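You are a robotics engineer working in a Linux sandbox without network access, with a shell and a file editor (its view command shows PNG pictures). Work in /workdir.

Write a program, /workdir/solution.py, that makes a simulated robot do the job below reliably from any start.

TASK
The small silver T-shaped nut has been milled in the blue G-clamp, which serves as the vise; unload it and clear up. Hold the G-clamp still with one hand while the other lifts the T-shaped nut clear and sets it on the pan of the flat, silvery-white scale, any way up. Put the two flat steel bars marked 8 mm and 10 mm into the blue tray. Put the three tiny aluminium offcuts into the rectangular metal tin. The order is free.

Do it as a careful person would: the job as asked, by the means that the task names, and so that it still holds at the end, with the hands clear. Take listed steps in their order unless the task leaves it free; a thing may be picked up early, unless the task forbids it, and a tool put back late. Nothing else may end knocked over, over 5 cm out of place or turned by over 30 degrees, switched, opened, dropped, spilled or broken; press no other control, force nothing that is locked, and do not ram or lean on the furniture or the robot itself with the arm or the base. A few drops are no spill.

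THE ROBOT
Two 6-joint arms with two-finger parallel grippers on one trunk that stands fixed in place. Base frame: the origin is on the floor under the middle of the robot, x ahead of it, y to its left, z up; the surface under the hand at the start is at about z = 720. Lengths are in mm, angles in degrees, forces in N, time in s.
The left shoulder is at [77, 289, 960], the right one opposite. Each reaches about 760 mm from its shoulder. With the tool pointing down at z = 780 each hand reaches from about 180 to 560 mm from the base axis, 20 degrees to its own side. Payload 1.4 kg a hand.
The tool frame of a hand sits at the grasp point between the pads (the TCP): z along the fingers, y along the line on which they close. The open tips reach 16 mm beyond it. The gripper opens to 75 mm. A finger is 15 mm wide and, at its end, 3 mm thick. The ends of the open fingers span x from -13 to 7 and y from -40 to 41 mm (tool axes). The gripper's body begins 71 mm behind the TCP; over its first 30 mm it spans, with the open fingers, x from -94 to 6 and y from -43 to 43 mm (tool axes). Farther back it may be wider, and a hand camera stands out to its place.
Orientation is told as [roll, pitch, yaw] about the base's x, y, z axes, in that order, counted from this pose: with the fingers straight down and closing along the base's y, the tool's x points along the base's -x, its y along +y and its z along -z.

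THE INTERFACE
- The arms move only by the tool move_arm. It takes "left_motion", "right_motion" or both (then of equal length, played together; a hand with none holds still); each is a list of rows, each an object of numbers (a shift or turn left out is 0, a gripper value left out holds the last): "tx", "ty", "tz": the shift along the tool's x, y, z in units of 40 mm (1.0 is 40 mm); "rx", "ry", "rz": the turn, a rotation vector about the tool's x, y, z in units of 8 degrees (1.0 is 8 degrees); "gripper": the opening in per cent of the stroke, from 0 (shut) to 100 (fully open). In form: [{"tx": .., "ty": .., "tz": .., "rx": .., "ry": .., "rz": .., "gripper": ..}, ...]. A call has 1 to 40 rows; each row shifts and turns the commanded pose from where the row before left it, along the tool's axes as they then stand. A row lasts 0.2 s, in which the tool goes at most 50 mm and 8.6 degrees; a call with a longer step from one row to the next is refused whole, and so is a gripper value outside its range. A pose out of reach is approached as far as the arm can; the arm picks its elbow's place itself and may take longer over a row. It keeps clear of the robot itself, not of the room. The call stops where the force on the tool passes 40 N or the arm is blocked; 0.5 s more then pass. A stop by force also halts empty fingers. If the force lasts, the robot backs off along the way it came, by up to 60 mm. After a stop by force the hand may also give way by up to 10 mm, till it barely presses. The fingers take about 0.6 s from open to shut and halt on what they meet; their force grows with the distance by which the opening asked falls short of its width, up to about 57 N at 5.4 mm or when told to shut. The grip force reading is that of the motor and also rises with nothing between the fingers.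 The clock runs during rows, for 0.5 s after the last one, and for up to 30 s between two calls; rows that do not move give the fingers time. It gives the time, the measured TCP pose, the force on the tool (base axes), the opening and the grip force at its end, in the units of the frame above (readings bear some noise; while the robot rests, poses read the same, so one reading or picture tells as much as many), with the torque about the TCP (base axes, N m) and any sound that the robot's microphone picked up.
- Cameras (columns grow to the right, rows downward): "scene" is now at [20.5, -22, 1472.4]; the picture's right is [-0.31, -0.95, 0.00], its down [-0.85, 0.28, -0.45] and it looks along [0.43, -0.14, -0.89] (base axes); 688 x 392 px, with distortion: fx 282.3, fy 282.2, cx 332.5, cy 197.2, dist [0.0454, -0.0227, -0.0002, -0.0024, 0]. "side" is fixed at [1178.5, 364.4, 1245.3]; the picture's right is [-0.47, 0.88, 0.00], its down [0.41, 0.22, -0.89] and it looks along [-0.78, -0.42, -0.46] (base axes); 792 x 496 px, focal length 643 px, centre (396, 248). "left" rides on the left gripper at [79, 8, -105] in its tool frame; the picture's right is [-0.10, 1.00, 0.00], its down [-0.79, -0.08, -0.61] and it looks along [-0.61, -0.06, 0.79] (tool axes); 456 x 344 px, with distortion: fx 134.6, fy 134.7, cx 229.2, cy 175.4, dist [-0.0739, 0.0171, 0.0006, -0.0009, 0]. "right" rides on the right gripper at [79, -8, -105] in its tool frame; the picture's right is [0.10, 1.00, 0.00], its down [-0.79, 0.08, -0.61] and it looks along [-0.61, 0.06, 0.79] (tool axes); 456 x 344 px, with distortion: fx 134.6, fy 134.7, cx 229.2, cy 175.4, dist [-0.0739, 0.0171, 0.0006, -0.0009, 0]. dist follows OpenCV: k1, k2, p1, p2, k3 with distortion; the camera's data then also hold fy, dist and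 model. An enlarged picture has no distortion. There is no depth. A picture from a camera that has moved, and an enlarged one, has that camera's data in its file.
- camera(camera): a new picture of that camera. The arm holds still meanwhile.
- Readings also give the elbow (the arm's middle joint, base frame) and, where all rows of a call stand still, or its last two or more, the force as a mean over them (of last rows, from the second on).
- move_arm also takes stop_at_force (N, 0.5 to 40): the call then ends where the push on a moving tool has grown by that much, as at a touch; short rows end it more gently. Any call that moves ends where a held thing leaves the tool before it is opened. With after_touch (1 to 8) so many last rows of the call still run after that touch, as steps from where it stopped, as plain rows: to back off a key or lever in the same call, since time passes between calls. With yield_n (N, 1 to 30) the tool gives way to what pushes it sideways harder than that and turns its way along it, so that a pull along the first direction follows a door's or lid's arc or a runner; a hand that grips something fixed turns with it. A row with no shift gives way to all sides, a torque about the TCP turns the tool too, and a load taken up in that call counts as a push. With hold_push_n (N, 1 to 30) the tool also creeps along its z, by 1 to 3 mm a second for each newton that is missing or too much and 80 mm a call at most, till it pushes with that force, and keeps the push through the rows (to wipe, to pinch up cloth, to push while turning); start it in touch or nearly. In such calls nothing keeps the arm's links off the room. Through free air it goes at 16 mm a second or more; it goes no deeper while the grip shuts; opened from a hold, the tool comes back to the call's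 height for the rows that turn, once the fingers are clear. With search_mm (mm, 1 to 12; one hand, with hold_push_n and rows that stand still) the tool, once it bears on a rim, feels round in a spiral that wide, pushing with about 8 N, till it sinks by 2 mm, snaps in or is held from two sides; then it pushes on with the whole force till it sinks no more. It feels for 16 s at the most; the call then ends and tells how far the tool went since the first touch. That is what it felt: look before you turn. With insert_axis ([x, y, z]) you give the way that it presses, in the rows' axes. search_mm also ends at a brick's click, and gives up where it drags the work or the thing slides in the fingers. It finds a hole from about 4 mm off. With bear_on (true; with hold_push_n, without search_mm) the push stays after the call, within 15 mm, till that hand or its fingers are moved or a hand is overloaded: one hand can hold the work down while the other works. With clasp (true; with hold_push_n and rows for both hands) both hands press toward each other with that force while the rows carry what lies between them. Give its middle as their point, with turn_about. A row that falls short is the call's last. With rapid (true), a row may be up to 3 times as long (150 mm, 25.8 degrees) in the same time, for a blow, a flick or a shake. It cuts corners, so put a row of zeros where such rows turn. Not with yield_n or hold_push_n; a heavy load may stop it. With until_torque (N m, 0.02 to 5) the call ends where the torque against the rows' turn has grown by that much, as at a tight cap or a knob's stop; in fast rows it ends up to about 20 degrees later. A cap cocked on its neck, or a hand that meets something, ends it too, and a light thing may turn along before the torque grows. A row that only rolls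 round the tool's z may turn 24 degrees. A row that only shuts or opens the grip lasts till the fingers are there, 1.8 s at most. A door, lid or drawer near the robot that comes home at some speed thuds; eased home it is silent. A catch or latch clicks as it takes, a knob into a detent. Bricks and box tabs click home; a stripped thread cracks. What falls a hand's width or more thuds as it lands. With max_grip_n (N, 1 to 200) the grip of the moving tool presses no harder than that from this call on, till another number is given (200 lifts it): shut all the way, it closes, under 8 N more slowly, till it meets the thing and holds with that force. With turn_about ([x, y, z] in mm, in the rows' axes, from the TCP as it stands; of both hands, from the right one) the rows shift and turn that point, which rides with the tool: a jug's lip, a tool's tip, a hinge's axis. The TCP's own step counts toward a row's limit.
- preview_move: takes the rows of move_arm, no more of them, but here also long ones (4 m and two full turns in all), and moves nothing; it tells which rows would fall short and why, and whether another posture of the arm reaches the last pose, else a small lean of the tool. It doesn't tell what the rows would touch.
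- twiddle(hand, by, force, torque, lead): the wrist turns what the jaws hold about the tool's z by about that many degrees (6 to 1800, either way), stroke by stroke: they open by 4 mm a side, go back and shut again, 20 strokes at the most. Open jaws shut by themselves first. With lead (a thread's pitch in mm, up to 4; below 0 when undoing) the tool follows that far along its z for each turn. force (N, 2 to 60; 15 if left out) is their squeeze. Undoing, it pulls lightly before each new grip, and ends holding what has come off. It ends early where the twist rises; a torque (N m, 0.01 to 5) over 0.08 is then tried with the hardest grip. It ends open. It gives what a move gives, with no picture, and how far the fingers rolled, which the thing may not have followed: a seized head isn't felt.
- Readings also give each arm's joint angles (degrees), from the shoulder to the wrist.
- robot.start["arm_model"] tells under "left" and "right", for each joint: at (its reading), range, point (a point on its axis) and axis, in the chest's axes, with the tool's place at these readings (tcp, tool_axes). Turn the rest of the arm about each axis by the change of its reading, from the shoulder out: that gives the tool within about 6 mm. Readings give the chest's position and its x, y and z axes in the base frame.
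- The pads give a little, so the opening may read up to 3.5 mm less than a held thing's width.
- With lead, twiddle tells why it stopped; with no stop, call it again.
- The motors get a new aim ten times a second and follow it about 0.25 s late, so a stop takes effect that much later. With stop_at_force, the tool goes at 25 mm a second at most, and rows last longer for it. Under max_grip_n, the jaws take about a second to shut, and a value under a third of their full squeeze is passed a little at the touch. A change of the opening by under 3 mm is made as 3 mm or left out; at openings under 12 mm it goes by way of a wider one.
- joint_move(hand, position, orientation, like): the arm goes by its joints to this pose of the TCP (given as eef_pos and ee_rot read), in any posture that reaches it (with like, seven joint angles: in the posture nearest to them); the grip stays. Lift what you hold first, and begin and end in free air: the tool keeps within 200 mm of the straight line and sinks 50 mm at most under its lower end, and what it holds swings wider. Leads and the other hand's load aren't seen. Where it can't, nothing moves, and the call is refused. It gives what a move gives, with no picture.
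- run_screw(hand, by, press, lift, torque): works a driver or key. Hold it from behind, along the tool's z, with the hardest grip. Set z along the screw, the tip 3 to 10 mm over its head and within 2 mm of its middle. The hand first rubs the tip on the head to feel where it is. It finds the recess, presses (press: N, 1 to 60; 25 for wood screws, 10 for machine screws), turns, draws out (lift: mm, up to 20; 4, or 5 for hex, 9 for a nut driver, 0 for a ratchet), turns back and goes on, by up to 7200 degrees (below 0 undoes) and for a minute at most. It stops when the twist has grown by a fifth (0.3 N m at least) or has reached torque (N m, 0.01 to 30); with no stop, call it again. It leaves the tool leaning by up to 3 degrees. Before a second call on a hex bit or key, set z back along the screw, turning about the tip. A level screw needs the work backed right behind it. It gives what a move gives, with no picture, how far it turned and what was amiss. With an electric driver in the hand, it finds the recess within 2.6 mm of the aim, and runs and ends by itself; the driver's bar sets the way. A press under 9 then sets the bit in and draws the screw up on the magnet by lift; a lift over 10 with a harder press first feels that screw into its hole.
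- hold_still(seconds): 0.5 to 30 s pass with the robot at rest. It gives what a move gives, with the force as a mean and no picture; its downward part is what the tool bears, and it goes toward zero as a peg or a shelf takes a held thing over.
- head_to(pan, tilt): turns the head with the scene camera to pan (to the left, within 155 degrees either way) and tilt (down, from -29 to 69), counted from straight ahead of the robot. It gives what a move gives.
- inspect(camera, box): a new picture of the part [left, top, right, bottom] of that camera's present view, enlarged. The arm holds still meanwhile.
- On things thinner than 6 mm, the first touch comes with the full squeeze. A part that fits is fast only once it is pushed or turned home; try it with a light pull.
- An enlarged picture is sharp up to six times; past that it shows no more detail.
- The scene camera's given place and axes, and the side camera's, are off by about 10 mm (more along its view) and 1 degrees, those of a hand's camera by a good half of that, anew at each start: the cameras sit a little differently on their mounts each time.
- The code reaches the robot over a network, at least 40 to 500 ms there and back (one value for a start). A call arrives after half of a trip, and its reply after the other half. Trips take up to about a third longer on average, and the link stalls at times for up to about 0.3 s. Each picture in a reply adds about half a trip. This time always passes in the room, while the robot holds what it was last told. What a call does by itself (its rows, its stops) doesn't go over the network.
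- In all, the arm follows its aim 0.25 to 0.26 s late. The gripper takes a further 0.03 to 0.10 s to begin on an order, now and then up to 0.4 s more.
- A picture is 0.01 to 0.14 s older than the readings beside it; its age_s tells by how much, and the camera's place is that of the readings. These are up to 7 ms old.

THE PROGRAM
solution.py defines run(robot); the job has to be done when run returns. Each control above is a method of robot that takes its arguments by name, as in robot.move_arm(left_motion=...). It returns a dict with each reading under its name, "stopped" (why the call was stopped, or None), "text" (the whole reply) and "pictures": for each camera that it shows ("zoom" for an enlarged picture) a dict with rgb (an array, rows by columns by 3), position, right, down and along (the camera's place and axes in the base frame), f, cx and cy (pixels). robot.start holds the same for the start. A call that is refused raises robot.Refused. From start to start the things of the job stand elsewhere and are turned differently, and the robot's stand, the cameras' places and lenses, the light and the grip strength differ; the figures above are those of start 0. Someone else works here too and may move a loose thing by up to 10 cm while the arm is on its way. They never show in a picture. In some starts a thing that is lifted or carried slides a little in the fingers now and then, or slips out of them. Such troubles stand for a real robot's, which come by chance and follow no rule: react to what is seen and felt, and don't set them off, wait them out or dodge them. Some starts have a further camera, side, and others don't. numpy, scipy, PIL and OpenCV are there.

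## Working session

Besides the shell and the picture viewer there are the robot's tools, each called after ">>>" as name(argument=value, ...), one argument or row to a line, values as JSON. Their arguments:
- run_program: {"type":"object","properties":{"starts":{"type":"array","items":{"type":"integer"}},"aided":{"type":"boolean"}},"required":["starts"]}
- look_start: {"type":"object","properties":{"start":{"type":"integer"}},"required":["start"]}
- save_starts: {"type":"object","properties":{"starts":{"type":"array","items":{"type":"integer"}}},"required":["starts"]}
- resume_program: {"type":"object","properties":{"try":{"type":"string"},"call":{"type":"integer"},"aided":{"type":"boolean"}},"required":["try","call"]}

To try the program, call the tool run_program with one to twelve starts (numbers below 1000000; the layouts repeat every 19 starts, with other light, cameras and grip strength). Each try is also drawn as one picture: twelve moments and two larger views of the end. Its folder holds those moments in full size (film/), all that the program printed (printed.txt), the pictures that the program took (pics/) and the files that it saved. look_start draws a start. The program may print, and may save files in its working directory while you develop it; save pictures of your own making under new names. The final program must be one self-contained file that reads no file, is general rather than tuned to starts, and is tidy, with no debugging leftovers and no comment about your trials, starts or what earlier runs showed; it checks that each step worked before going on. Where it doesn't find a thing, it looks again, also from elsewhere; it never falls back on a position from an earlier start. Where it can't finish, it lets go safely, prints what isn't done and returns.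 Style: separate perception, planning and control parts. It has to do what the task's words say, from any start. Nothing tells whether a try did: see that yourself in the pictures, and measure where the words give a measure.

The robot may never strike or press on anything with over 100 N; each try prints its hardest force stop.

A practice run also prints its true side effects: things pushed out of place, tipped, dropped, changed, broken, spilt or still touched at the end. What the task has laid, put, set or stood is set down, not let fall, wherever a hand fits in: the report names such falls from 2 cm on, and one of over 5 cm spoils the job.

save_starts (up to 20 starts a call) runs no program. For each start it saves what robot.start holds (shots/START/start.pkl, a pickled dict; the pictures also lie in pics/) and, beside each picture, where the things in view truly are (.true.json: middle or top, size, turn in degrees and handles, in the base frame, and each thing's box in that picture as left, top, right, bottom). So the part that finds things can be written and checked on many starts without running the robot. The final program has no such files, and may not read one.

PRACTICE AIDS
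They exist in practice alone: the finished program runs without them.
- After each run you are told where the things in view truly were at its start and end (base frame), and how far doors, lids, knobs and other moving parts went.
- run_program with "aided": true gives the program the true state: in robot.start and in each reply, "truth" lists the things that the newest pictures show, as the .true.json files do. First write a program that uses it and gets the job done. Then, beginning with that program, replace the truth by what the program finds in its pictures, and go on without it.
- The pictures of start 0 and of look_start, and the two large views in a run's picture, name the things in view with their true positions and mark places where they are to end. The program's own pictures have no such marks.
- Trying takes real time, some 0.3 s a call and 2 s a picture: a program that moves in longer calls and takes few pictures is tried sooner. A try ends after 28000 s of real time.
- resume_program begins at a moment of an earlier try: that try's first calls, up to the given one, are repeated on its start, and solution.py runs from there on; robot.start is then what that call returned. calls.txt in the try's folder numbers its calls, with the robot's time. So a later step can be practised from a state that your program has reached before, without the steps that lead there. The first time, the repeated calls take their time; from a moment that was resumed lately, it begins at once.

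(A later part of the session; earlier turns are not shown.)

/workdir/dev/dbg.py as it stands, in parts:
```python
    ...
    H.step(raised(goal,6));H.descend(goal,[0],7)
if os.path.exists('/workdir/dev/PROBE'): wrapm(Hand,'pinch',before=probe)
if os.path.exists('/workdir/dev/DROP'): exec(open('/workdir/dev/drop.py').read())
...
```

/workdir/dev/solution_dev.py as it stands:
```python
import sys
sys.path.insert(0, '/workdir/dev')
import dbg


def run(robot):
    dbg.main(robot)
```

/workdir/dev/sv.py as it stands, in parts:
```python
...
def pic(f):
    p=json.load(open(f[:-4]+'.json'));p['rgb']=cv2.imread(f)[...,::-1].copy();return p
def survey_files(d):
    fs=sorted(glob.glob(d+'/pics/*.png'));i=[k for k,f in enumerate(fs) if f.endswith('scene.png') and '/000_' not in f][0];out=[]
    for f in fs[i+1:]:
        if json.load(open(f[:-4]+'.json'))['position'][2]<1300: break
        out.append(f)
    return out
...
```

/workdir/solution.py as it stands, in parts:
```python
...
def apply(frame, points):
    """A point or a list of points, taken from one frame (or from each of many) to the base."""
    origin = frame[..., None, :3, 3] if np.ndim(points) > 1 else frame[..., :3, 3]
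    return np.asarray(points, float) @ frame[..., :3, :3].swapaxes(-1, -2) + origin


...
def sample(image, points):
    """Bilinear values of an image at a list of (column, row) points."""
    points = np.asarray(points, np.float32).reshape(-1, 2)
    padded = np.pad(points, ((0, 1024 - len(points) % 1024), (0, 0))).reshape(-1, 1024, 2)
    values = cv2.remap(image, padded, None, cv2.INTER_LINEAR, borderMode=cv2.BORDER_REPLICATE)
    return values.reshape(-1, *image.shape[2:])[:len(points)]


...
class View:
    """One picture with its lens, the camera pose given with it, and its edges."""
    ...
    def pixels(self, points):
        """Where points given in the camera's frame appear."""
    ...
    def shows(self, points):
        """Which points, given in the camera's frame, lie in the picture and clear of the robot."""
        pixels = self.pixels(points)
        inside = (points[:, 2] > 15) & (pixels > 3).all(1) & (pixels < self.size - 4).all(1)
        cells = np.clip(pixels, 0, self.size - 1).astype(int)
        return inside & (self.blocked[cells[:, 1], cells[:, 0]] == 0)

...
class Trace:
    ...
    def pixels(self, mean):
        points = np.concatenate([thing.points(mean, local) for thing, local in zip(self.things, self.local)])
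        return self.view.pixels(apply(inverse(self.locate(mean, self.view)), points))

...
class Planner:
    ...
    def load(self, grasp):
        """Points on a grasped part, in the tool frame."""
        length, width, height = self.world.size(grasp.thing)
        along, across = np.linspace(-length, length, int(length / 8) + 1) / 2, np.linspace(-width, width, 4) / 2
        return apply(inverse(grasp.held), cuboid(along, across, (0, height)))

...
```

>>> run_program(
  starts=[4020,5001,5002,5003,5004,5005,5006,5007,5008,5009],
)

```text
start 4020: the program ran to its end; ended at 416 s after 241 calls; force stops 0; side effects: none; picture: runs/033_start4020/film.png
truly, at the start (base frame, mm): g clamp middle [500.0, -53.0, 733.0], turned 0.0 degrees; t-slot nut middle [552.0, -66.0, 729.0], turned -90.0 degrees; parts scale pan top [460.0, -385.0, 738.0], turned 0.0 degrees; steel parallel middle [445.0, 49.0, 725.0], turned 125.0 degrees; hardware tray middle [399.0, -185.0, 735.0], turned 173.0 degrees; steel parallel middle [559.0, -186.0, 724.0], turned -81.0 degrees; aluminium offcut middle [585.0, 114.0, 726.0], turned -140.0 degrees; offcut tin middle [470.0, 255.0, 745.0], turned -136.0 degrees; aluminium offcut middle [534.0, 31.0, 726.0], turned -35.0 degrees; aluminium offcut middle [346.0, 204.0, 726.0], turned -99.0 degrees; parts scale middle [460.0, -403.0, 729.0], turned 0.0 degrees; spanner middle [660.0, -153.0, 725.0], turned -78.0 degrees; parts scale tare button middle [515.0, -489.0, 739.0], slid to -0.0 (shut 0.0, open 2.0)
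truly, at the end (base frame, mm): g clamp middle [499.0, -51.0, 733.0], turned 1.0 degrees; t-slot nut middle [458.0, -384.0, 747.0], turned -107.0 degrees; parts scale pan top [460.0, -385.0, 738.0], turned 0.0 degrees; steel parallel middle [430.0, -191.0, 729.0], turned 52.0 degrees; hardware tray middle [399.0, -185.0, 735.0], turned 173.0 degrees; steel parallel middle [366.0, -180.0, 728.0], turned 50.0 degrees; aluminium offcut middle [494.0, 363.0, 730.0], turned -141.0 degrees; offcut tin middle [466.0, 336.0, 745.0], turned -138.0 degrees; aluminium offcut middle [433.0, 309.0, 730.0], turned 40.0 degrees; aluminium offcut middle [463.0, 337.0, 730.0], turned 18.0 degrees
truly, parts that move: parts scale tare button slides from 0 (shut) to 2 (open) mm: -0 at the start, -0 to -0 on the way, -0 at the end
Setback: the tin is not where it was.
Done: 3 x offcut to the tin.
Done: 2 x bar to the tray.
Done: 1 x nut to the scale.

start 5001: the program ran to its end; ended at 342 s after 184 calls; force stops 0; side effects: none; picture: runs/033_start5001/film.png
truly, at the start (base frame, mm): g clamp middle [550.0, -145.0, 733.0], turned 0.0 degrees; t-slot nut middle [602.0, -158.0, 729.0], turned -90.0 degrees; parts scale pan top [510.0, -477.0, 738.0], turned 0.0 degrees; steel parallel middle [414.0, -16.0, 725.0], turned 33.0 degrees; hardware tray middle [460.0, -310.0, 735.0], turned 0.0 degrees; steel parallel middle [610.0, -266.0, 724.0], turned 68.0 degrees; aluminium offcut middle [660.0, 161.0, 726.0], turned 14.0 degrees; offcut tin middle [546.0, 306.0, 745.0], turned 126.0 degrees; aluminium offcut middle [545.0, -46.0, 726.0], turned 178.0 degrees; aluminium offcut middle [590.0, 87.0, 726.0], turned -127.0 degrees; parts scale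 middle [510.0, -495.0, 729.0], turned 0.0 degrees
truly, at the end (base frame, mm): g clamp middle [550.0, -146.0, 733.0], turned 0.0 degrees; t-slot nut middle [515.0, -480.0, 747.0], turned -113.0 degrees; parts scale pan top [510.0, -477.0, 738.0], turned 0.0 degrees; steel parallel middle [490.0, -314.0, 729.0], turned 1.0 degrees; hardware tray middle [460.0, -310.0, 735.0], turned 0.0 degrees; steel parallel middle [422.0, -308.0, 728.0], turned 94.0 degrees; aluminium offcut middle [576.0, 275.0, 730.0], turned -41.0 degrees; offcut tin middle [546.0, 306.0, 745.0], turned 126.0 degrees; aluminium offcut middle [548.0, 304.0, 730.0], turned -168.0 degrees; aluminium offcut middle [526.0, 337.0, 730.0], turned -141.0 degrees
truly, parts that move: parts scale tare button slides from 0 (shut) to 2 (open) mm: -0 at the start, -0 to -0 on the way, -0 at the end
Done: 3 x offcut to the tin.
Done: 2 x bar to the tray.
Done: 1 x nut to the scale.

start 5002: the program ran to its end; ended at 327 s after 189 calls; force stops 0; side effects: none; picture: runs/033_start5002/film.png
truly, at the start (base frame, mm): g clamp middle [500.0, -123.0, 733.0], turned 0.0 degrees; t-slot nut middle [552.0, -136.0, 729.0], turned -90.0 degrees; parts scale pan top [460.0, -455.0, 738.0], turned 0.0 degrees; steel parallel middle [342.0, -20.0, 725.0], turned -1.0 degrees; hardware tray middle [410.0, -288.0, 735.0], turned 0.0 degrees; steel parallel middle [543.0, -260.0, 724.0], turned 151.0 degrees; aluminium offcut middle [663.0, 133.0, 726.0], turned 162.0 degrees; offcut tin middle [375.0, 227.0, 745.0], turned -15.0 degrees; aluminium offcut middle [513.0, 99.0, 726.0], turned 12.0 degrees; aluminium offcut middle [372.0, 77.0, 726.0], turned -77.0 degrees;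 parts scale middle [460.0, -473.0, 729.0], turned 0.0 degrees; spanner middle [660.0, -223.0, 725.0], turned -78.0 degrees; parts scale tare button middle [515.0, -559.0, 739.0], slid to -0.0 (shut 0.0, open 2.0)
truly, at the end (base frame, mm): g clamp middle [500.0, -123.0, 733.0], turned 0.0 degrees; t-slot nut middle [458.0, -456.0, 747.0], turned -116.0 degrees; parts scale pan top [460.0, -455.0, 738.0], turned 0.0 degrees; steel parallel middle [372.0, -289.0, 729.0], turned -90.0 degrees; hardware tray middle [410.0, -288.0, 735.0], turned 0.0 degrees; steel parallel middle [442.0, -290.0, 728.0], turned 179.0 degrees; aluminium offcut middle [415.0, 217.0, 730.0], turned 167.0 degrees; offcut tin middle [375.0, 227.0, 745.0], turned -15.0 degrees; aluminium offcut middle [377.0, 227.0, 730.0], turned 81.0 degrees; aluminium offcut middle [340.0, 239.0, 730.0], turned -103.0 degrees
truly, parts that move: parts scale tare button slides from 0 (shut) to 2 (open) mm: -0 at the start, -0 to -0 on the way, -0 at the end
Done: 3 x offcut to the tin.
Done: 2 x bar to the tray.
Done: 1 x nut to the scale.

start 5003: the program ran to its end; ended at 347 s after 193 calls; force stops 0; side effects: none; picture: runs/033_start5003/film.png
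truly, at the start (base frame, mm): g clamp middle [550.0, -240.0, 733.0], turned 0.0 degrees; t-slot nut middle [602.0, -253.0, 729.0], turned -90.0 degrees; parts scale pan top [510.0, -572.0, 738.0], turned 0.0 degrees; steel parallel middle [377.0, -211.0, 725.0], turned -58.0 degrees; hardware tray middle [430.0, -392.0, 735.0], turned 13.0 degrees; steel parallel middle [609.0, -418.0, 724.0], turned 13.0 degrees; aluminium offcut middle [725.0, 91.0, 726.0], turned -153.0 degrees; offcut tin middle [415.0, 126.0, 745.0], turned -141.0 degrees; aluminium offcut middle [558.0, 20.0, 726.0], turned -69.0 degrees; aluminium offcut middle [453.0, -25.0, 726.0], turned -172.0 degrees
truly, at the end (base frame, mm): g clamp middle [547.0, -239.0, 733.0], turned -5.0 degrees; t-slot nut middle [515.0, -576.0, 747.0], turned -128.0 degrees; parts scale pan top [510.0, -572.0, 738.0], turned 0.0 degrees; steel parallel middle [398.0, -401.0, 729.0], turned -50.0 degrees; hardware tray middle [430.0, -392.0, 735.0], turned 13.0 degrees; steel parallel middle [461.0, -385.0, 728.0], turned -45.0 degrees; aluminium offcut middle [395.0, 83.0, 730.0], turned -163.0 degrees; offcut tin middle [415.0, 126.0, 745.0], turned -141.0 degrees; aluminium offcut middle [445.0, 155.0, 730.0], turned -42.0 degrees; aluminium offcut middle [418.0, 124.0, 730.0], turned -118.0 degrees
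truly, parts that move: parts scale tare button slides from 0 (shut) to 2 (open) mm: -0 at the start, -0 to -0 on the way, -0 at the end
Done: 3 x offcut to the tin.
Done: 2 x bar to the tray.
Done: 1 x nut to the scale.

start 5004: the program ran to its end; ended at 355 s after 184 calls; force stops 0; side effects: none; picture: runs/033_start5004/film.png
truly, at the start (base frame, mm): g clamp middle [500.0, -101.0, 733.0], turned 0.0 degrees; t-slot nut middle [552.0, -114.0, 729.0], turned -90.0 degrees; parts scale pan top [460.0, -433.0, 738.0], turned 0.0 degrees; steel parallel middle [363.0, 14.0, 725.0], turned -124.0 degrees; hardware tray middle [385.0, -235.0, 735.0], turned -12.0 degrees; steel parallel middle [544.0, -285.0, 724.0], turned -65.0 degrees; aluminium offcut middle [658.0, 323.0, 726.0], turned -179.0 degrees; offcut tin middle [524.0, 288.0, 745.0], turned 130.0 degrees; aluminium offcut middle [568.0, -1.0, 726.0], turned 83.0 degrees; aluminium offcut middle [489.0, 120.0, 726.0], turned 168.0 degrees; parts scale middle [460.0, -451.0, 729.0], turned 0.0 degrees; spanner middle [660.0, -201.0, 725.0], turned -78.0 degrees
truly, at the end (base frame, mm): g clamp middle [501.0, -102.0, 733.0], turned 0.0 degrees; t-slot nut middle [460.0, -433.0, 747.0], turned -113.0 degrees; parts scale pan top [460.0, -433.0, 738.0], turned 0.0 degrees; steel parallel middle [413.0, -242.0, 729.0], turned 169.0 degrees; hardware tray middle [385.0, -235.0, 735.0], turned -12.0 degrees; steel parallel middle [349.0, -223.0, 728.0], turned 78.0 degrees; aluminium offcut middle [500.0, 318.0, 730.0], turned 131.0 degrees; offcut tin middle [525.0, 285.0, 745.0], turned 130.0 degrees; aluminium offcut middle [552.0, 257.0, 730.0], turned 38.0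 degrees; aluminium offcut middle [524.0, 285.0, 730.0], turned -85.0 degrees
truly, parts that move: parts scale tare button slides from 0 (shut) to 2 (open) mm: -0 at the start, -0 to -0 on the way, -0 at the end
Done: 3 x offcut to the tin.
Done: 2 x bar to the tray.
Done: 1 x nut to the scale.

start 5005: the program ran to its end; ended at 352 s after 184 calls; force stops 0; side effects: none; picture: runs/033_start5005/film.png
truly, at the start (base frame, mm): g clamp middle [500.0, -86.0, 733.0], turned 0.0 degrees; t-slot nut middle [552.0, -99.0, 729.0], turned -90.0 degrees; parts scale pan top [460.0, -418.0, 738.0], turned 0.0 degrees; steel parallel middle [358.0, 25.0, 725.0], turned 23.0 degrees; hardware tray middle [408.0, -222.0, 735.0], turned 8.0 degrees; steel parallel middle [546.0, -281.0, 724.0], turned -177.0 degrees; aluminium offcut middle [645.0, 293.0, 726.0], turned -108.0 degrees; offcut tin middle [450.0, 191.0, 745.0], turned -17.0 degrees; aluminium offcut middle [380.0, 91.0, 726.0], turned 39.0 degrees; aluminium offcut middle [505.0, 37.0, 726.0], turned -141.0 degrees; parts scale middle [460.0, -436.0, 729.0], turned 0.0 degrees; spanner middle [660.0, -186.0, 725.0], turned -78.0 degrees; parts scale tare button middle [515.0, -522.0, 739.0], slid to -0.0 (shut 0.0, open 2.0)
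truly, at the end (base frame, mm): g clamp middle [500.0, -86.0, 733.0], turned 0.0 degrees; t-slot nut middle [459.0, -419.0, 747.0], turned -110.0 degrees; parts scale pan top [460.0, -418.0, 738.0], turned 0.0 degrees; steel parallel middle [376.0, -228.0, 729.0], turned 11.0 degrees; hardware tray middle [408.0, -222.0, 735.0], turned 8.0 degrees; steel parallel middle [444.0, -212.0, 728.0], turned 104.0 degrees; aluminium offcut middle [413.0, 202.0, 730.0], turned -107.0 degrees; offcut tin middle [450.0, 191.0, 745.0], turned -17.0 degrees; aluminium offcut middle [483.0, 180.0, 730.0], turned 75.0 degrees; aluminium offcut middle [450.0, 192.0, 730.0], turned -104.0 degrees
truly, parts that move: parts scale tare button slides from 0 (shut) to 2 (open) mm: -0 at the start, -0 to -0 on the way, -0 at the end
Done: 3 x offcut to the tin.
Done: 2 x bar to the tray.
Done: 1 x nut to the scale.

start 5006: the program ran to its end; ended at 373 s after 189 calls; force stops 0; side effects: none; picture: runs/033_start5006/film.png
truly, at the start (base frame, mm): g clamp middle [550.0, 30.0, 733.0], turned 0.0 degrees; t-slot nut middle [602.0, 17.0, 729.0], turned -90.0 degrees; parts scale pan top [510.0, -302.0, 738.0], turned 0.0 degrees; steel parallel middle [432.0, 117.0, 725.0], turned -179.0 degrees; hardware tray middle [455.0, -111.0, 735.0], turned -168.0 degrees; steel parallel middle [612.0, -150.0, 724.0], turned -89.0 degrees; aluminium offcut middle [614.0, 298.0, 726.0], turned -151.0 degrees; offcut tin middle [502.0, 363.0, 745.0], turned 89.0 degrees; aluminium offcut middle [492.0, 242.0, 726.0], turned -164.0 degrees; aluminium offcut middle [396.0, 169.0, 726.0], turned -55.0 degrees; parts scale middle [510.0, -320.0, 729.0], turned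 0.0 degrees
truly, at the end (base frame, mm): g clamp middle [549.0, 30.0, 733.0], turned 0.0 degrees; t-slot nut middle [510.0, -300.0, 747.0], turned -95.0 degrees; parts scale pan top [510.0, -302.0, 738.0], turned 0.0 degrees; steel parallel middle [484.0, -105.0, 729.0], turned -168.0 degrees; hardware tray middle [455.0, -111.0, 735.0], turned -168.0 degrees; steel parallel middle [416.0, -120.0, 728.0], turned 114.0 degrees; aluminium offcut middle [504.0, 365.0, 730.0], turned -166.0 degrees; offcut tin middle [504.0, 362.0, 745.0], turned 90.0 degrees; aluminium offcut middle [501.0, 324.0, 730.0], turned -9.0 degrees; aluminium offcut middle [503.0, 400.0, 730.0], turned 76.0 degrees
truly, parts that move: parts scale tare button slides from 0 (shut) to 2 (open) mm: -0 at the start, -0 to -0 on the way, -0 at the end
Done: 3 x offcut to the tin.
Done: 2 x bar to the tray.
Done: 1 x nut to the scale.

start 5007: the program ran to its end; ended at 350 s after 186 calls; force stops 0; side effects: none; picture: runs/033_start5007/film.png
truly, at the start (base frame, mm): g clamp middle [450.0, -184.0, 733.0], turned 0.0 degrees; t-slot nut middle [502.0, -197.0, 729.0], turned -90.0 degrees; parts scale pan top [410.0, -516.0, 738.0], turned 0.0 degrees; steel parallel middle [295.0, -52.0, 725.0], turned -104.0 degrees; hardware tray middle [340.0, -332.0, 735.0], turned 15.0 degrees; steel parallel middle [475.0, -336.0, 724.0], turned -65.0 degrees; aluminium offcut middle [521.0, 50.0, 726.0], turned 33.0 degrees; offcut tin middle [339.0, 226.0, 745.0], turned 110.0 degrees; aluminium offcut middle [411.0, 39.0, 726.0], turned 113.0 degrees; aluminium offcut middle [457.0, 24.0, 726.0], turned -125.0 degrees; spanner middle [610.0, -284.0, 725.0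], turned -78.0 degrees; parts scale middle [410.0, -534.0, 729.0], turned 0.0 degrees
truly, at the end (base frame, mm): g clamp middle [449.0, -184.0, 733.0], turned 0.0 degrees; t-slot nut middle [408.0, -514.0, 747.0], turned -123.0 degrees; parts scale pan top [410.0, -516.0, 738.0], turned 0.0 degrees; steel parallel middle [367.0, -325.0, 729.0], turned -169.0 degrees; hardware tray middle [340.0, -332.0, 735.0], turned 15.0 degrees; steel parallel middle [300.0, -337.0, 728.0], turned -77.0 degrees; aluminium offcut middle [352.0, 187.0, 730.0], turned -66.0 degrees; offcut tin middle [339.0, 226.0, 745.0], turned 110.0 degrees; aluminium offcut middle [334.0, 228.0, 730.0], turned 76.0 degrees; aluminium offcut middle [319.0, 262.0, 730.0], turned -153.0 degrees; parts scale middle [410.0, -534.0, 729.0], turned 0.0 degrees
truly, parts that move: parts scale tare button slides from 0 (shut) to 2 (open) mm: -0 at the start, -0 to -0 on the way, -0 at the end
Done: 3 x offcut to the tin.
Done: 2 x bar to the tray.
Done: 1 x nut to the scale.

start 5008: the program ran to its end; ended at 327 s after 185 calls; force stops 0; side effects: none; picture: runs/033_start5008/film.png
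truly, at the start (base frame, mm): g clamp middle [500.0, -53.0, 733.0], turned 0.0 degrees; t-slot nut middle [552.0, -66.0, 729.0], turned -90.0 degrees; parts scale pan top [460.0, -385.0, 738.0], turned 0.0 degrees; steel parallel middle [445.0, 49.0, 725.0], turned 125.0 degrees; hardware tray middle [399.0, -185.0, 735.0], turned 173.0 degrees; steel parallel middle [559.0, -186.0, 724.0], turned -81.0 degrees; aluminium offcut middle [585.0, 114.0, 726.0], turned -140.0 degrees; offcut tin middle [470.0, 255.0, 745.0], turned -136.0 degrees; aluminium offcut middle [534.0, 31.0, 726.0], turned -35.0 degrees; aluminium offcut middle [346.0, 204.0, 726.0], turned -99.0 degrees; parts scale middle [460.0, -403.0, 729.0], turned 0.0 degrees
truly, at the end (base frame, mm): g clamp middle [500.0, -53.0, 733.0], turned 0.0 degrees; t-slot nut middle [461.0, -386.0, 747.0], turned -104.0 degrees; parts scale pan top [460.0, -385.0, 738.0], turned 0.0 degrees; steel parallel middle [430.0, -191.0, 729.0], turned 52.0 degrees; hardware tray middle [399.0, -185.0, 735.0], turned 173.0 degrees; steel parallel middle [368.0, -179.0, 728.0], turned 53.0 degrees; aluminium offcut middle [475.0, 253.0, 730.0], turned 163.0 degrees; offcut tin middle [473.0, 252.0, 745.0], turned -137.0 degrees; aluminium offcut middle [446.0, 229.0, 730.0], turned 41.0 degrees; aluminium offcut middle [497.0, 280.0, 730.0], turned 43.0 degrees
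truly, parts that move: parts scale tare button slides from 0 (shut) to 2 (open) mm: -0 at the start, -0 to -0 on the way, -0 at the end
Done: 3 x offcut to the tin.
Done: 2 x bar to the tray.
Done: 1 x nut to the scale.

start 5009: the program ran to its end; ended at 392 s after 213 calls; force stops 0; side effects: none; picture: runs/033_start5009/film.png
truly, at the start (base frame, mm): g clamp middle [527.0, 251.0, 733.0], turned 45.0 degrees; t-slot nut middle [573.0, 279.0, 729.0], turned -45.0 degrees; parts scale pan top [733.0, -12.0, 738.0], turned 45.0 degrees; steel parallel middle [401.0, 124.0, 725.0], turned -67.0 degrees; hardware tray middle [580.0, 71.0, 735.0], turned 45.0 degrees; steel parallel middle [689.0, 146.0, 724.0], turned -132.0 degrees; aluminium offcut middle [556.0, 573.0, 726.0], turned -54.0 degrees; offcut tin middle [245.0, 517.0, 745.0], turned 35.0 degrees; aluminium offcut middle [293.0, 343.0, 726.0], turned -80.0 degrees; aluminium offcut middle [275.0, 298.0, 726.0], turned -65.0 degrees; ball-nose milling tool middle [475.0, 692.0, 750.0], turned 53.0 degrees; long stop strap middle [614.0, 784.0, 950.0], turned -34.0 degrees
truly, at the end (base frame, mm): g clamp middle [527.0, 251.0, 733.0], turned 44.0 degrees; t-slot nut middle [683.0, -10.0, 747.0], turned 46.0 degrees; parts scale pan top [733.0, -12.0, 738.0], turned 45.0 degrees; steel parallel middle [568.0, 116.0, 729.0], turned -34.0 degrees; hardware tray middle [540.0, 92.0, 735.0], turned 44.0 degrees; steel parallel middle [520.0, 61.0, 728.0], turned 129.0 degrees; aluminium offcut middle [250.0, 525.0, 730.0], turned -26.0 degrees; offcut tin middle [245.0, 517.0, 745.0], turned 35.0 degrees; aluminium offcut middle [283.0, 547.0, 730.0], turned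 38.0 degrees; aluminium offcut middle [215.0, 492.0, 730.0], turned 15.0 degrees; aluminium test block middle [148.0, 884.0, 740.0], turned -40.0 degrees
truly, parts that move: parts scale tare button slides from 0 (shut) to 2 (open) mm: -0 at the start, -0 to -0 on the way, -0 at the end
Setback: the tray is not where it was.
Done: 3 x offcut to the tin.
Done: 2 x bar to the tray.
Done: 1 x nut to the scale.
```

>>> run_program(
  starts=[5010,5011,5012,5013,5014,5015,5016,5017,5018,5019],
)

```text
start 5010: the program ran to its end; ended at 405 s after 190 calls; force stops 0; side effects: none; picture: runs/034_start5010/film.png
truly, at the start (base frame, mm): g clamp middle [450.0, -189.0, 733.0], turned 0.0 degrees; t-slot nut middle [502.0, -202.0, 729.0], turned -90.0 degrees; parts scale pan top [410.0, -521.0, 738.0], turned 0.0 degrees; steel parallel middle [280.0, -196.0, 725.0], turned 93.0 degrees; hardware tray middle [360.0, -354.0, 735.0], turned 0.0 degrees; steel parallel middle [479.0, -356.0, 724.0], turned 94.0 degrees; aluminium offcut middle [639.0, 9.0, 726.0], turned 159.0 degrees; offcut tin middle [493.0, 116.0, 745.0], turned 14.0 degrees; aluminium offcut middle [513.0, -8.0, 726.0], turned -17.0 degrees; aluminium offcut middle [278.0, 20.0, 726.0], turned 9.0 degrees; parts scale middle [410.0, -539.0, 729.0], turned 0.0 degrees; spanner middle [610.0, -288.0, 725.0], turned -78.0 degrees
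truly, at the end (base frame, mm): g clamp middle [450.0, -189.0, 733.0], turned 0.0 degrees; t-slot nut middle [410.0, -523.0, 747.0], turned -123.0 degrees; parts scale pan top [410.0, -521.0, 738.0], turned 0.0 degrees; steel parallel middle [399.0, -353.0, 729.0], turned -87.0 degrees; hardware tray middle [360.0, -354.0, 735.0], turned 0.0 degrees; steel parallel middle [329.0, -351.0, 728.0], turned -179.0 degrees; aluminium offcut middle [531.0, 124.0, 730.0], turned 119.0 degrees; offcut tin middle [493.0, 116.0, 745.0], turned 14.0 degrees; aluminium offcut middle [451.0, 107.0, 730.0], turned 11.0 degrees; aluminium offcut middle [497.0, 114.0, 730.0], turned 146.0 degrees; parts scale middle [410.0, -539.0, 729.0], turned 0.0 degrees
truly, parts that move: parts scale tare button slides from 0 (shut) to 2 (open) mm: -0 at the start, -0 to -0 on the way, -0 at the end
Done: 3 x offcut to the tin.
Done: 2 x bar to the tray.
Done: 1 x nut to the scale.

start 5011: the program ran to its end; ended at 414 s after 185 calls; force stops 0; side effects: none; picture: runs/034_start5011/film.png
truly, at the start (base frame, mm): g clamp middle [500.0, -63.0, 733.0], turned 0.0 degrees; t-slot nut middle [552.0, -76.0, 729.0], turned -90.0 degrees; parts scale pan top [460.0, -395.0, 738.0], turned 0.0 degrees; steel parallel middle [330.0, 19.0, 725.0], turned 162.0 degrees; hardware tray middle [368.0, -192.0, 735.0], turned 7.0 degrees; steel parallel middle [522.0, -213.0, 724.0], turned -42.0 degrees; aluminium offcut middle [644.0, 184.0, 726.0], turned -47.0 degrees; offcut tin middle [540.0, 386.0, 745.0], turned 26.0 degrees; aluminium offcut middle [515.0, 145.0, 726.0], turned -4.0 degrees; aluminium offcut middle [468.0, 225.0, 726.0], turned -123.0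 degrees; parts scale middle [460.0, -413.0, 729.0], turned 0.0 degrees
truly, at the end (base frame, mm): g clamp middle [500.0, -63.0, 733.0], turned 0.0 degrees; t-slot nut middle [458.0, -395.0, 747.0], turned -107.0 degrees; parts scale pan top [460.0, -395.0, 738.0], turned 0.0 degrees; steel parallel middle [406.0, -189.0, 729.0], turned -86.0 degrees; hardware tray middle [368.0, -192.0, 735.0], turned 7.0 degrees; steel parallel middle [336.0, -195.0, 728.0], turned 7.0 degrees; aluminium offcut middle [542.0, 386.0, 730.0], turned 14.0 degrees; offcut tin middle [540.0, 386.0, 745.0], turned 26.0 degrees; aluminium offcut middle [575.0, 403.0, 730.0], turned 25.0 degrees; aluminium offcut middle [500.0, 367.0, 730.0], turned -68.0 degrees
truly, parts that move: parts scale tare button slides from 0 (shut) to 2 (open) mm: -0 at the start, -0 to -0 on the way, -0 at the end
Done: 3 x offcut to the tin.
Done: 2 x bar to the tray.
Done: 1 x nut to the scale.

start 5012: the program ran to its end; ended at 379 s after 211 calls; force stops 0; side effects: none; picture: runs/034_start5012/film.png
truly, at the start (base frame, mm): g clamp middle [500.0, 26.0, 733.0], turned 0.0 degrees; t-slot nut middle [552.0, 13.0, 729.0], turned -90.0 degrees; parts scale pan top [460.0, -306.0, 738.0], turned 0.0 degrees; steel parallel middle [353.0, 140.0, 725.0], turned -80.0 degrees; hardware tray middle [410.0, -139.0, 735.0], turned 0.0 degrees; steel parallel middle [555.0, -80.0, 724.0], turned -42.0 degrees; aluminium offcut middle [664.0, 237.0, 726.0], turned 101.0 degrees; offcut tin middle [364.0, 321.0, 745.0], turned 66.0 degrees; aluminium offcut middle [511.0, 129.0, 726.0], turned 77.0 degrees; aluminium offcut middle [552.0, 128.0, 726.0], turned 43.0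 degrees; parts scale middle [460.0, -324.0, 729.0], turned 0.0 degrees; spanner middle [660.0, -74.0, 725.0], turned -78.0 degrees; parts scale tare button middle [515.0, -410.0, 739.0], slid to -0.0 (shut 0.0, open 2.0)
truly, at the end (base frame, mm): g clamp middle [501.0, 25.0, 733.0], turned 0.0 degrees; t-slot nut middle [462.0, -307.0, 747.0], turned -93.0 degrees; parts scale pan top [460.0, -306.0, 738.0], turned 0.0 degrees; steel parallel middle [375.0, -136.0, 729.0], turned -61.0 degrees; hardware tray middle [410.0, -139.0, 735.0], turned 0.0 degrees; steel parallel middle [444.0, -140.0, 728.0], turned -62.0 degrees; aluminium offcut middle [365.0, 322.0, 730.0], turned 82.0 degrees; offcut tin middle [364.0, 321.0, 745.0], turned 66.0 degrees; aluminium offcut middle [348.0, 285.0, 730.0], turned 151.0 degrees; aluminium offcut middle [378.0, 358.0, 730.0], turned 65.0 degrees
truly, parts that move: parts scale tare button slides from 0 (shut) to 2 (open) mm: -0 at the start, -0 to -0 on the way, -0 at the end
Setback: the offcut is not where it was.
Setback: the tray is not where it was.
Done: 3 x offcut to the tin.
Done: 2 x bar to the tray.
Done: 1 x nut to the scale.

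start 5013: the program ran to its end; ended at 361 s after 221 calls; force stops 0; side effects: none; picture: runs/034_start5013/film.png
truly, at the start (base frame, mm): g clamp middle [500.0, -64.0, 733.0], turned 0.0 degrees; t-slot nut middle [552.0, -77.0, 729.0], turned -90.0 degrees; parts scale pan top [460.0, -396.0, 738.0], turned 0.0 degrees; steel parallel middle [345.0, -117.0, 725.0], turned 114.0 degrees; hardware tray middle [410.0, -229.0, 735.0], turned 0.0 degrees; steel parallel middle [562.0, -249.0, 724.0], turned 133.0 degrees; aluminium offcut middle [654.0, 194.0, 726.0], turned -108.0 degrees; offcut tin middle [536.0, 244.0, 745.0], turned -73.0 degrees; aluminium offcut middle [507.0, 26.0, 726.0], turned -27.0 degrees; aluminium offcut middle [407.0, 208.0, 726.0], turned -42.0 degrees; parts scale middle [460.0, -414.0, 729.0], turned 0.0 degrees
truly, at the end (base frame, mm): g clamp middle [500.0, -63.0, 733.0], turned -1.0 degrees; t-slot nut middle [457.0, -397.0, 747.0], turned -109.0 degrees; parts scale pan top [460.0, -396.0, 738.0], turned 0.0 degrees; steel parallel middle [450.0, -233.0, 729.0], turned 64.0 degrees; hardware tray middle [410.0, -229.0, 735.0], turned 0.0 degrees; steel parallel middle [379.0, -229.0, 728.0], turned -179.0 degrees; aluminium offcut middle [530.0, 281.0, 730.0], turned -161.0 degrees; offcut tin middle [539.0, 245.0, 745.0], turned -72.0 degrees; aluminium offcut middle [539.0, 247.0, 730.0], turned -4.0 degrees; aluminium offcut middle [553.0, 209.0, 730.0], turned -57.0 degrees
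truly, parts that move: parts scale tare button slides from 0 (shut) to 2 (open) mm: -0 at the start, -0 to -0 on the way, -0 at the end
Setback: the right arm stopped in row 6 (right hand): the held thing left the tool; the commanded pose is now the measured one.
Done: 3 x offcut to the tin.
Done: 2 x bar to the tray.
Done: 1 x nut to the scale.

start 5014: the program ran to its end; ended at 320 s after 185 calls; force stops 0; side effects: none; picture: runs/034_start5014/film.png
truly, at the start (base frame, mm): g clamp middle [450.0, -133.0, 733.0], turned 0.0 degrees; t-slot nut middle [502.0, -146.0, 729.0], turned -90.0 degrees; parts scale pan top [410.0, -465.0, 738.0], turned 0.0 degrees; steel parallel middle [281.0, -73.0, 725.0], turned 55.0 degrees; hardware tray middle [360.0, -298.0, 735.0], turned 0.0 degrees; steel parallel middle [492.0, -303.0, 724.0], turned 27.0 degrees; aluminium offcut middle [570.0, 102.0, 726.0], turned -153.0 degrees; offcut tin middle [403.0, 213.0, 745.0], turned 105.0 degrees; aluminium offcut middle [354.0, 83.0, 726.0], turned 107.0 degrees; aluminium offcut middle [268.0, 1.0, 726.0], turned -70.0 degrees; parts scale middle [410.0, -483.0, 729.0], turned 0.0 degrees; spanner middle [610.0, -233.0, 725.0], turned -78.0 degrees; parts scale tare button middle [465.0, -569.0, 739.0], slid to -0.0 (shut 0.0, open 2.0)
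truly, at the end (base frame, mm): g clamp middle [449.0, -133.0, 733.0], turned 0.0 degrees; t-slot nut middle [408.0, -467.0, 747.0], turned -114.0 degrees; parts scale pan top [410.0, -465.0, 738.0], turned 0.0 degrees; steel parallel middle [319.0, -298.0, 729.0], turned 85.0 degrees; hardware tray middle [360.0, -298.0, 735.0], turned 0.0 degrees; steel parallel middle [390.0, -297.0, 728.0], turned 0.0 degrees; aluminium offcut middle [391.0, 256.0, 730.0], turned -161.0 degrees; offcut tin middle [403.0, 213.0, 745.0], turned 105.0 degrees; aluminium offcut middle [404.0, 213.0, 730.0], turned 81.0 degrees; aluminium offcut middle [413.0, 176.0, 730.0], turned -67.0 degrees; parts scale middle [410.0, -483.0, 729.0], turned 0.0 degrees
truly, parts that move: parts scale tare button slides from 0 (shut) to 2 (open) mm: -0 at the start, -0 to -0 on the way, -0 at the end
Done: 3 x offcut to the tin.
Done: 2 x bar to the tray.
Done: 1 x nut to the scale.

start 5015: the program ran to its end; ended at 467 s after 244 calls; force stops 0; side effects: none; picture: runs/034_start5015/film.png
truly, at the start (base frame, mm): g clamp middle [450.0, -100.0, 733.0], turned 0.0 degrees; t-slot nut middle [502.0, -113.0, 729.0], turned -90.0 degrees; parts scale pan top [410.0, -432.0, 738.0], turned 0.0 degrees; steel parallel middle [338.0, 16.0, 725.0], turned -145.0 degrees; hardware tray middle [339.0, -246.0, 735.0], turned 92.0 degrees; steel parallel middle [466.0, -234.0, 724.0], turned 73.0 degrees; aluminium offcut middle [637.0, 129.0, 726.0], turned 12.0 degrees; offcut tin middle [339.0, 256.0, 745.0], turned -155.0 degrees; aluminium offcut middle [463.0, 12.0, 726.0], turned 73.0 degrees; aluminium offcut middle [509.0, 96.0, 726.0], turned 24.0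 degrees; parts scale middle [410.0, -450.0, 729.0], turned 0.0 degrees; spanner middle [610.0, -200.0, 725.0], turned -78.0 degrees
truly, at the end (base frame, mm): g clamp middle [449.0, -98.0, 733.0], turned 1.0 degrees; t-slot nut middle [412.0, -434.0, 749.0], turned 68.0 degrees; parts scale pan top [410.0, -432.0, 738.0], turned 0.0 degrees; steel parallel middle [339.0, -211.0, 729.0], turned -171.0 degrees; hardware tray middle [339.0, -246.0, 735.0], turned 92.0 degrees; steel parallel middle [336.0, -282.0, 728.0], turned 3.0 degrees; aluminium offcut middle [379.0, 271.0, 730.0], turned 10.0 degrees; offcut tin middle [339.0, 256.0, 745.0], turned -155.0 degrees; aluminium offcut middle [337.0, 256.0, 730.0], turned 62.0 degrees; aluminium offcut middle [297.0, 240.0, 730.0], turned 20.0 degrees
truly, parts that move: parts scale tare button slides from 0 (shut) to 2 (open) mm: -0 at the start, -0 to -0 on the way, -0 at the end
Setback: the right arm stopped in row 7 (right hand): the held thing left the tool; the commanded pose is now the measured one.
Done: 3 x offcut to the tin.
Done: 2 x bar to the tray.
Done: 1 x nut to the scale.

start 5016: the program ran to its end; ended at 343 s after 185 calls; force stops 0; side effects: none; picture: runs/034_start5016/film.png
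truly, at the start (base frame, mm): g clamp middle [550.0, -82.0, 733.0], turned 0.0 degrees; t-slot nut middle [602.0, -95.0, 729.0], turned -90.0 degrees; parts scale pan top [510.0, -414.0, 738.0], turned 0.0 degrees; steel parallel middle [402.0, 53.0, 725.0], turned -115.0 degrees; hardware tray middle [460.0, -247.0, 735.0], turned 0.0 degrees; steel parallel middle [597.0, -236.0, 724.0], turned -91.0 degrees; aluminium offcut middle [643.0, 269.0, 726.0], turned -75.0 degrees; offcut tin middle [539.0, 296.0, 745.0], turned 100.0 degrees; aluminium offcut middle [547.0, 82.0, 726.0], turned -79.0 degrees; aluminium offcut middle [591.0, 15.0, 726.0], turned 165.0 degrees; parts scale middle [510.0, -432.0, 729.0], turned 0.0 degrees
truly, at the end (base frame, mm): g clamp middle [550.0, -83.0, 733.0], turned 0.0 degrees; t-slot nut middle [506.0, -414.0, 747.0], turned -102.0 degrees; parts scale pan top [510.0, -414.0, 738.0], turned 0.0 degrees; steel parallel middle [491.0, -246.0, 729.0], turned 180.0 degrees; hardware tray middle [460.0, -247.0, 735.0], turned 0.0 degrees; steel parallel middle [416.0, -247.0, 728.0], turned -87.0 degrees; aluminium offcut middle [536.0, 299.0, 730.0], turned -86.0 degrees; offcut tin middle [541.0, 297.0, 745.0], turned 100.0 degrees; aluminium offcut middle [532.0, 336.0, 730.0], turned -163.0 degrees; aluminium offcut middle [550.0, 263.0, 730.0], turned 123.0 degrees
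truly, parts that move: parts scale tare button slides from 0 (shut) to 2 (open) mm: -0 at the start, -0 to -0 on the way, -0 at the end
Done: 3 x offcut to the tin.
Done: 2 x bar to the tray.
Done: 1 x nut to the scale.

start 5017: the program ran to its end; ended at 419 s after 188 calls; force stops 0; side effects: none; picture: runs/034_start5017/film.png
truly, at the start (base frame, mm): g clamp middle [550.0, -65.0, 733.0], turned 0.0 degrees; t-slot nut middle [602.0, -78.0, 729.0], turned -90.0 degrees; parts scale pan top [510.0, -397.0, 738.0], turned 0.0 degrees; steel parallel middle [410.0, 45.0, 725.0], turned 1.0 degrees; hardware tray middle [460.0, -230.0, 735.0], turned 0.0 degrees; steel parallel middle [595.0, -156.0, 724.0], turned -168.0 degrees; aluminium offcut middle [718.0, 234.0, 726.0], turned -62.0 degrees; offcut tin middle [502.0, 278.0, 745.0], turned 140.0 degrees; aluminium offcut middle [521.0, 151.0, 726.0], turned -156.0 degrees; aluminium offcut middle [559.0, 14.0, 726.0], turned -161.0 degrees; parts scale middle [510.0, -415.0, 729.0], turned 0.0 degrees; spanner middle [710.0, -165.0, 725.0], turned -78.0 degrees; parts scale tare button middle [565.0, -501.0, 739.0], slid to -0.0 (shut 0.0, open 2.0)
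truly, at the end (base frame, mm): g clamp middle [549.0, -65.0, 733.0], turned -1.0 degrees; t-slot nut middle [509.0, -395.0, 747.0], turned -105.0 degrees; parts scale pan top [510.0, -397.0, 738.0], turned 0.0 degrees; steel parallel middle [431.0, -233.0, 729.0], turned 6.0 degrees; hardware tray middle [460.0, -230.0, 735.0], turned 0.0 degrees; steel parallel middle [499.0, -231.0, 728.0], turned -93.0 degrees; aluminium offcut middle [508.0, 279.0, 730.0], turned -107.0 degrees; offcut tin middle [504.0, 280.0, 745.0], turned 140.0 degrees; aluminium offcut middle [470.0, 304.0, 730.0], turned -125.0 degrees; aluminium offcut middle [538.0, 252.0, 730.0], turned -118.0 degrees
truly, parts that move: parts scale tare button slides from 0 (shut) to 2 (open) mm: -0 at the start, -0 to -0 on the way, -0 at the end
Done: 3 x offcut to the tin.
Done: 2 x bar to the tray.
Done: 1 x nut to the scale.

start 5018: the program ran to its end; ended at 324 s after 184 calls; force stops 0; side effects: none; picture: runs/034_start5018/film.png
truly, at the start (base frame, mm): g clamp middle [500.0, -148.0, 733.0], turned 0.0 degrees; t-slot nut middle [552.0, -161.0, 729.0], turned -90.0 degrees; parts scale pan top [460.0, -480.0, 738.0], turned 0.0 degrees; steel parallel middle [430.0, -47.0, 725.0], turned -30.0 degrees; hardware tray middle [410.0, -313.0, 735.0], turned 0.0 degrees; steel parallel middle [558.0, -319.0, 724.0], turned 130.0 degrees; aluminium offcut middle [693.0, 31.0, 726.0], turned 94.0 degrees; offcut tin middle [437.0, 270.0, 745.0], turned -36.0 degrees; aluminium offcut middle [540.0, 62.0, 726.0], turned -20.0 degrees; aluminium offcut middle [346.0, 9.0, 726.0], turned -171.0 degrees; parts scale middle [460.0, -498.0, 729.0], turned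 0.0 degrees; spanner middle [660.0, -248.0, 725.0], turned -78.0 degrees
truly, at the end (base frame, mm): g clamp middle [500.0, -148.0, 733.0], turned 0.0 degrees; t-slot nut middle [459.0, -481.0, 747.0], turned -116.0 degrees; parts scale pan top [460.0, -480.0, 738.0], turned 0.0 degrees; steel parallel middle [440.0, -314.0, 729.0], turned 3.0 degrees; hardware tray middle [410.0, -313.0, 735.0], turned 0.0 degrees; steel parallel middle [371.0, -313.0, 728.0], turned 90.0 degrees; aluminium offcut middle [432.0, 276.0, 730.0], turned 38.0 degrees; offcut tin middle [439.0, 272.0, 745.0], turned -37.0 degrees; aluminium offcut middle [466.0, 246.0, 730.0], turned -35.0 degrees; aluminium offcut middle [406.0, 295.0, 730.0], turned 147.0 degrees
truly, parts that move: parts scale tare button slides from 0 (shut) to 2 (open) mm: -0 at the start, -0 to -0 on the way, -0 at the end
Done: 3 x offcut to the tin.
Done: 2 x bar to the tray.
Done: 1 x nut to the scale.

start 5019: the program ran to its end; ended at 355 s after 186 calls; force stops 0; side effects: none; picture: runs/034_start5019/film.png
truly, at the start (base frame, mm): g clamp middle [550.0, -108.0, 733.0], turned 0.0 degrees; t-slot nut middle [602.0, -121.0, 729.0], turned -90.0 degrees; parts scale pan top [510.0, -440.0, 738.0], turned 0.0 degrees; steel parallel middle [506.0, -11.0, 725.0], turned 92.0 degrees; hardware tray middle [454.0, -266.0, 735.0], turned -174.0 degrees; steel parallel middle [592.0, -303.0, 724.0], turned 0.0 degrees; aluminium offcut middle [703.0, 170.0, 726.0], turned 34.0 degrees; offcut tin middle [426.0, 172.0, 745.0], turned 142.0 degrees; aluminium offcut middle [603.0, 56.0, 726.0], turned -61.0 degrees; aluminium offcut middle [606.0, 99.0, 726.0], turned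 -174.0 degrees; parts scale middle [510.0, -458.0, 729.0], turned 0.0 degrees; spanner middle [710.0, -208.0, 725.0], turned -78.0 degrees
truly, at the end (base frame, mm): g clamp middle [551.0, -109.0, 733.0], turned 0.0 degrees; t-slot nut middle [505.0, -440.0, 747.0], turned -111.0 degrees; parts scale pan top [510.0, -440.0, 738.0], turned 0.0 degrees; steel parallel middle [479.0, -261.0, 729.0], turned 7.0 degrees; hardware tray middle [454.0, -266.0, 735.0], turned -174.0 degrees; steel parallel middle [410.0, -274.0, 728.0], turned 100.0 degrees; aluminium offcut middle [457.0, 152.0, 730.0], turned -24.0 degrees; offcut tin middle [426.0, 172.0, 745.0], turned 142.0 degrees; aluminium offcut middle [427.0, 177.0, 730.0], turned -36.0 degrees; aluminium offcut middle [396.0, 198.0, 730.0], turned 141.0 degrees
truly, parts that move: parts scale tare button slides from 0 (shut) to 2 (open) mm: -0 at the start, -0 to -0 on the way, -0 at the end
Done: 3 x offcut to the tin.
Done: 2 x bar to the tray.
Done: 1 x nut to the scale.
```

```bash
cd /workdir && cmp solution.py dev/sol_v4.py && cat > /tmp/g4.py <<'E'
import sys; sys.path.insert(0,'/workdir/dev')
from sv import *
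def wides(d): return [f for f in sorted(glob.glob(d+'/pics/*scene.png')) if '/000_' not in f]
def surveys(d):
    fs=sorted(glob.glob(d+'/pics/*.png'));res=[]
    for w in wides(d):
        out=[]
        for f in fs[fs.index(w)+1:]:
            if json.load(open(f[:-4]+'.json'))['position'][2]<1300: break
            out.append(View(pic(f),'scene'))
        res.append(out)
    return res
def ortho(vs):
    xs,ys=np.meshgrid(np.arange(740,260,-1.4),np.arange(420,-360,-1.4),indexing='ij');P=np.stack([xs,ys,xs*0+728],-1).reshape(-1,3);im=np.zeros((len(P),3),np.uint8)
    for v in vs:
        l=apply(inverse(v.given),P);m=v.shows(l);im[m]=sample(v.rgb,v.pixels(l))[m]
    return im.reshape(*xs.shape,3)
rows=[]
for n in (5012,5013,5015):
    S=surveys('runs/034_start%d'%n);print(n,len(S));rows.append(np.hstack([ortho(s) for s in S[:2]]))
cv2.imwrite('/tmp/g.png',np.vstack(rows)[...,::-1])
E
python3 /tmp/g4.py
```

```text
5012 2
5013 2
5015 2
```

View /tmp/g.png

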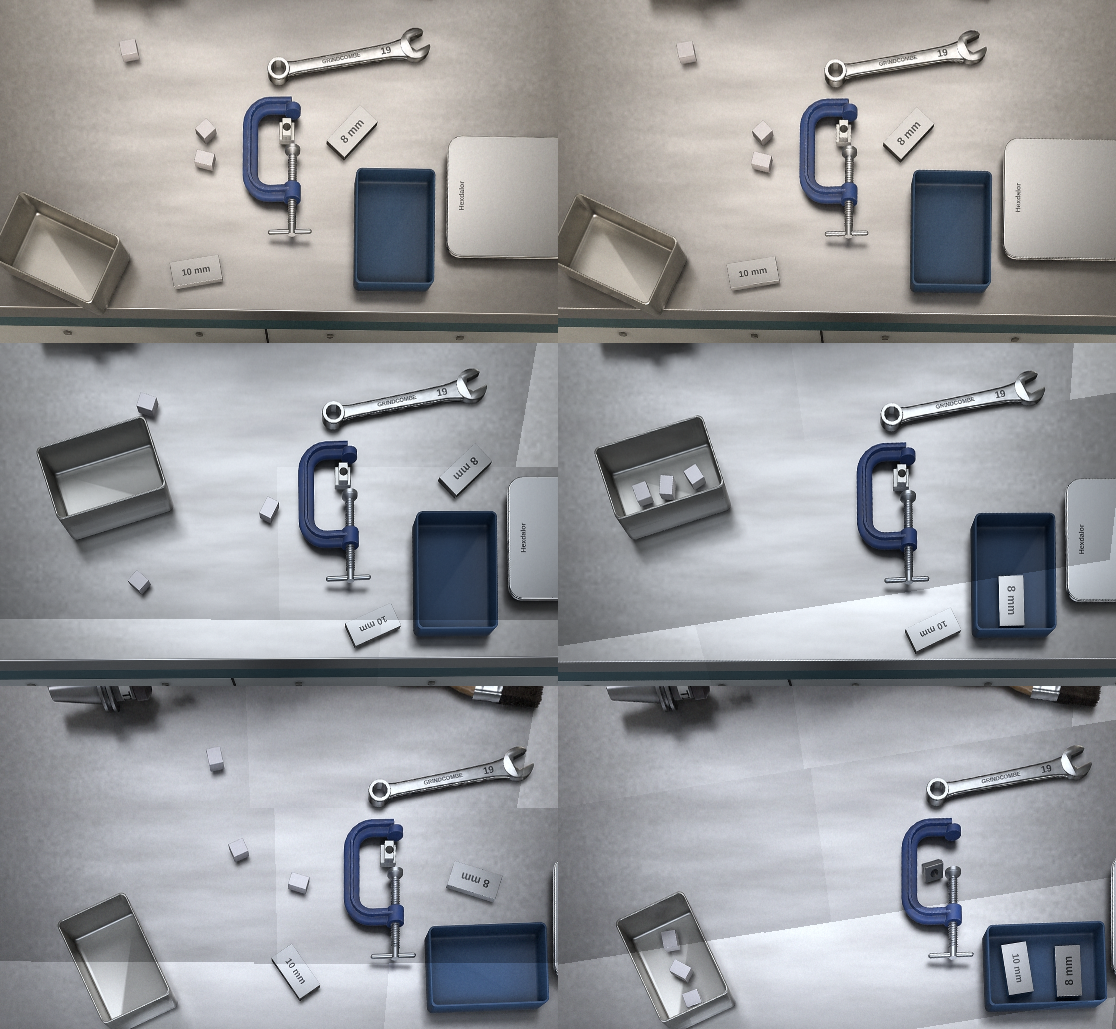

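```bash
cd /workdir && cp dev/solution_dev.py solution.py
```

```text
(no output)
```

>>> run_program(
  starts=[5012],
  aided=true,
)

```text
start 5012: the program ran to its end; ended at 342 s after 189 calls; force stops 0; side effects: none; picture: runs/035_start5012/film.png
truly, at the start (base frame, mm): g clamp middle [500.0, 26.0, 733.0], turned 0.0 degrees; t-slot nut middle [552.0, 13.0, 729.0], turned -90.0 degrees; parts scale pan top [460.0, -306.0, 738.0], turned 0.0 degrees; steel parallel middle [353.0, 140.0, 725.0], turned -80.0 degrees; hardware tray middle [410.0, -139.0, 735.0], turned 0.0 degrees; steel parallel middle [555.0, -80.0, 724.0], turned -42.0 degrees; aluminium offcut middle [664.0, 237.0, 726.0], turned 101.0 degrees; offcut tin middle [364.0, 321.0, 745.0], turned 66.0 degrees; aluminium offcut middle [511.0, 129.0, 726.0], turned 77.0 degrees; aluminium offcut middle [552.0, 128.0, 726.0], turned 43.0 degrees; parts scale middle [460.0, -324.0, 729.0], turned 0.0 degrees; spanner middle [660.0, -74.0, 725.0], turned -78.0 degrees; parts scale tare button middle [515.0, -410.0, 739.0], slid to -0.0 (shut 0.0, open 2.0)
truly, at the end (base frame, mm): g clamp middle [499.0, 26.0, 733.0], turned 0.0 degrees; t-slot nut middle [460.0, -306.0, 747.0], turned -94.0 degrees; parts scale pan top [460.0, -306.0, 738.0], turned 0.0 degrees; steel parallel middle [379.0, -140.0, 729.0], turned -64.0 degrees; hardware tray middle [410.0, -139.0, 735.0], turned 0.0 degrees; steel parallel middle [446.0, -137.0, 728.0], turned -63.0 degrees; aluminium offcut middle [370.0, 322.0, 730.0], turned 89.0 degrees; offcut tin middle [365.0, 320.0, 745.0], turned 66.0 degrees; aluminium offcut middle [346.0, 286.0, 730.0], turned 150.0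 degrees; aluminium offcut middle [384.0, 358.0, 730.0], turned 59.0 degrees
truly, parts that move: parts scale tare button slides from 0 (shut) to 2 (open) mm: -0 at the start, -0 to -0 on the way, -0 at the end
Setback: the tray is not where it was.
Done: 3 x offcut to the tin.
Done: 2 x bar to the tray.
Done: 1 x nut to the scale.
```

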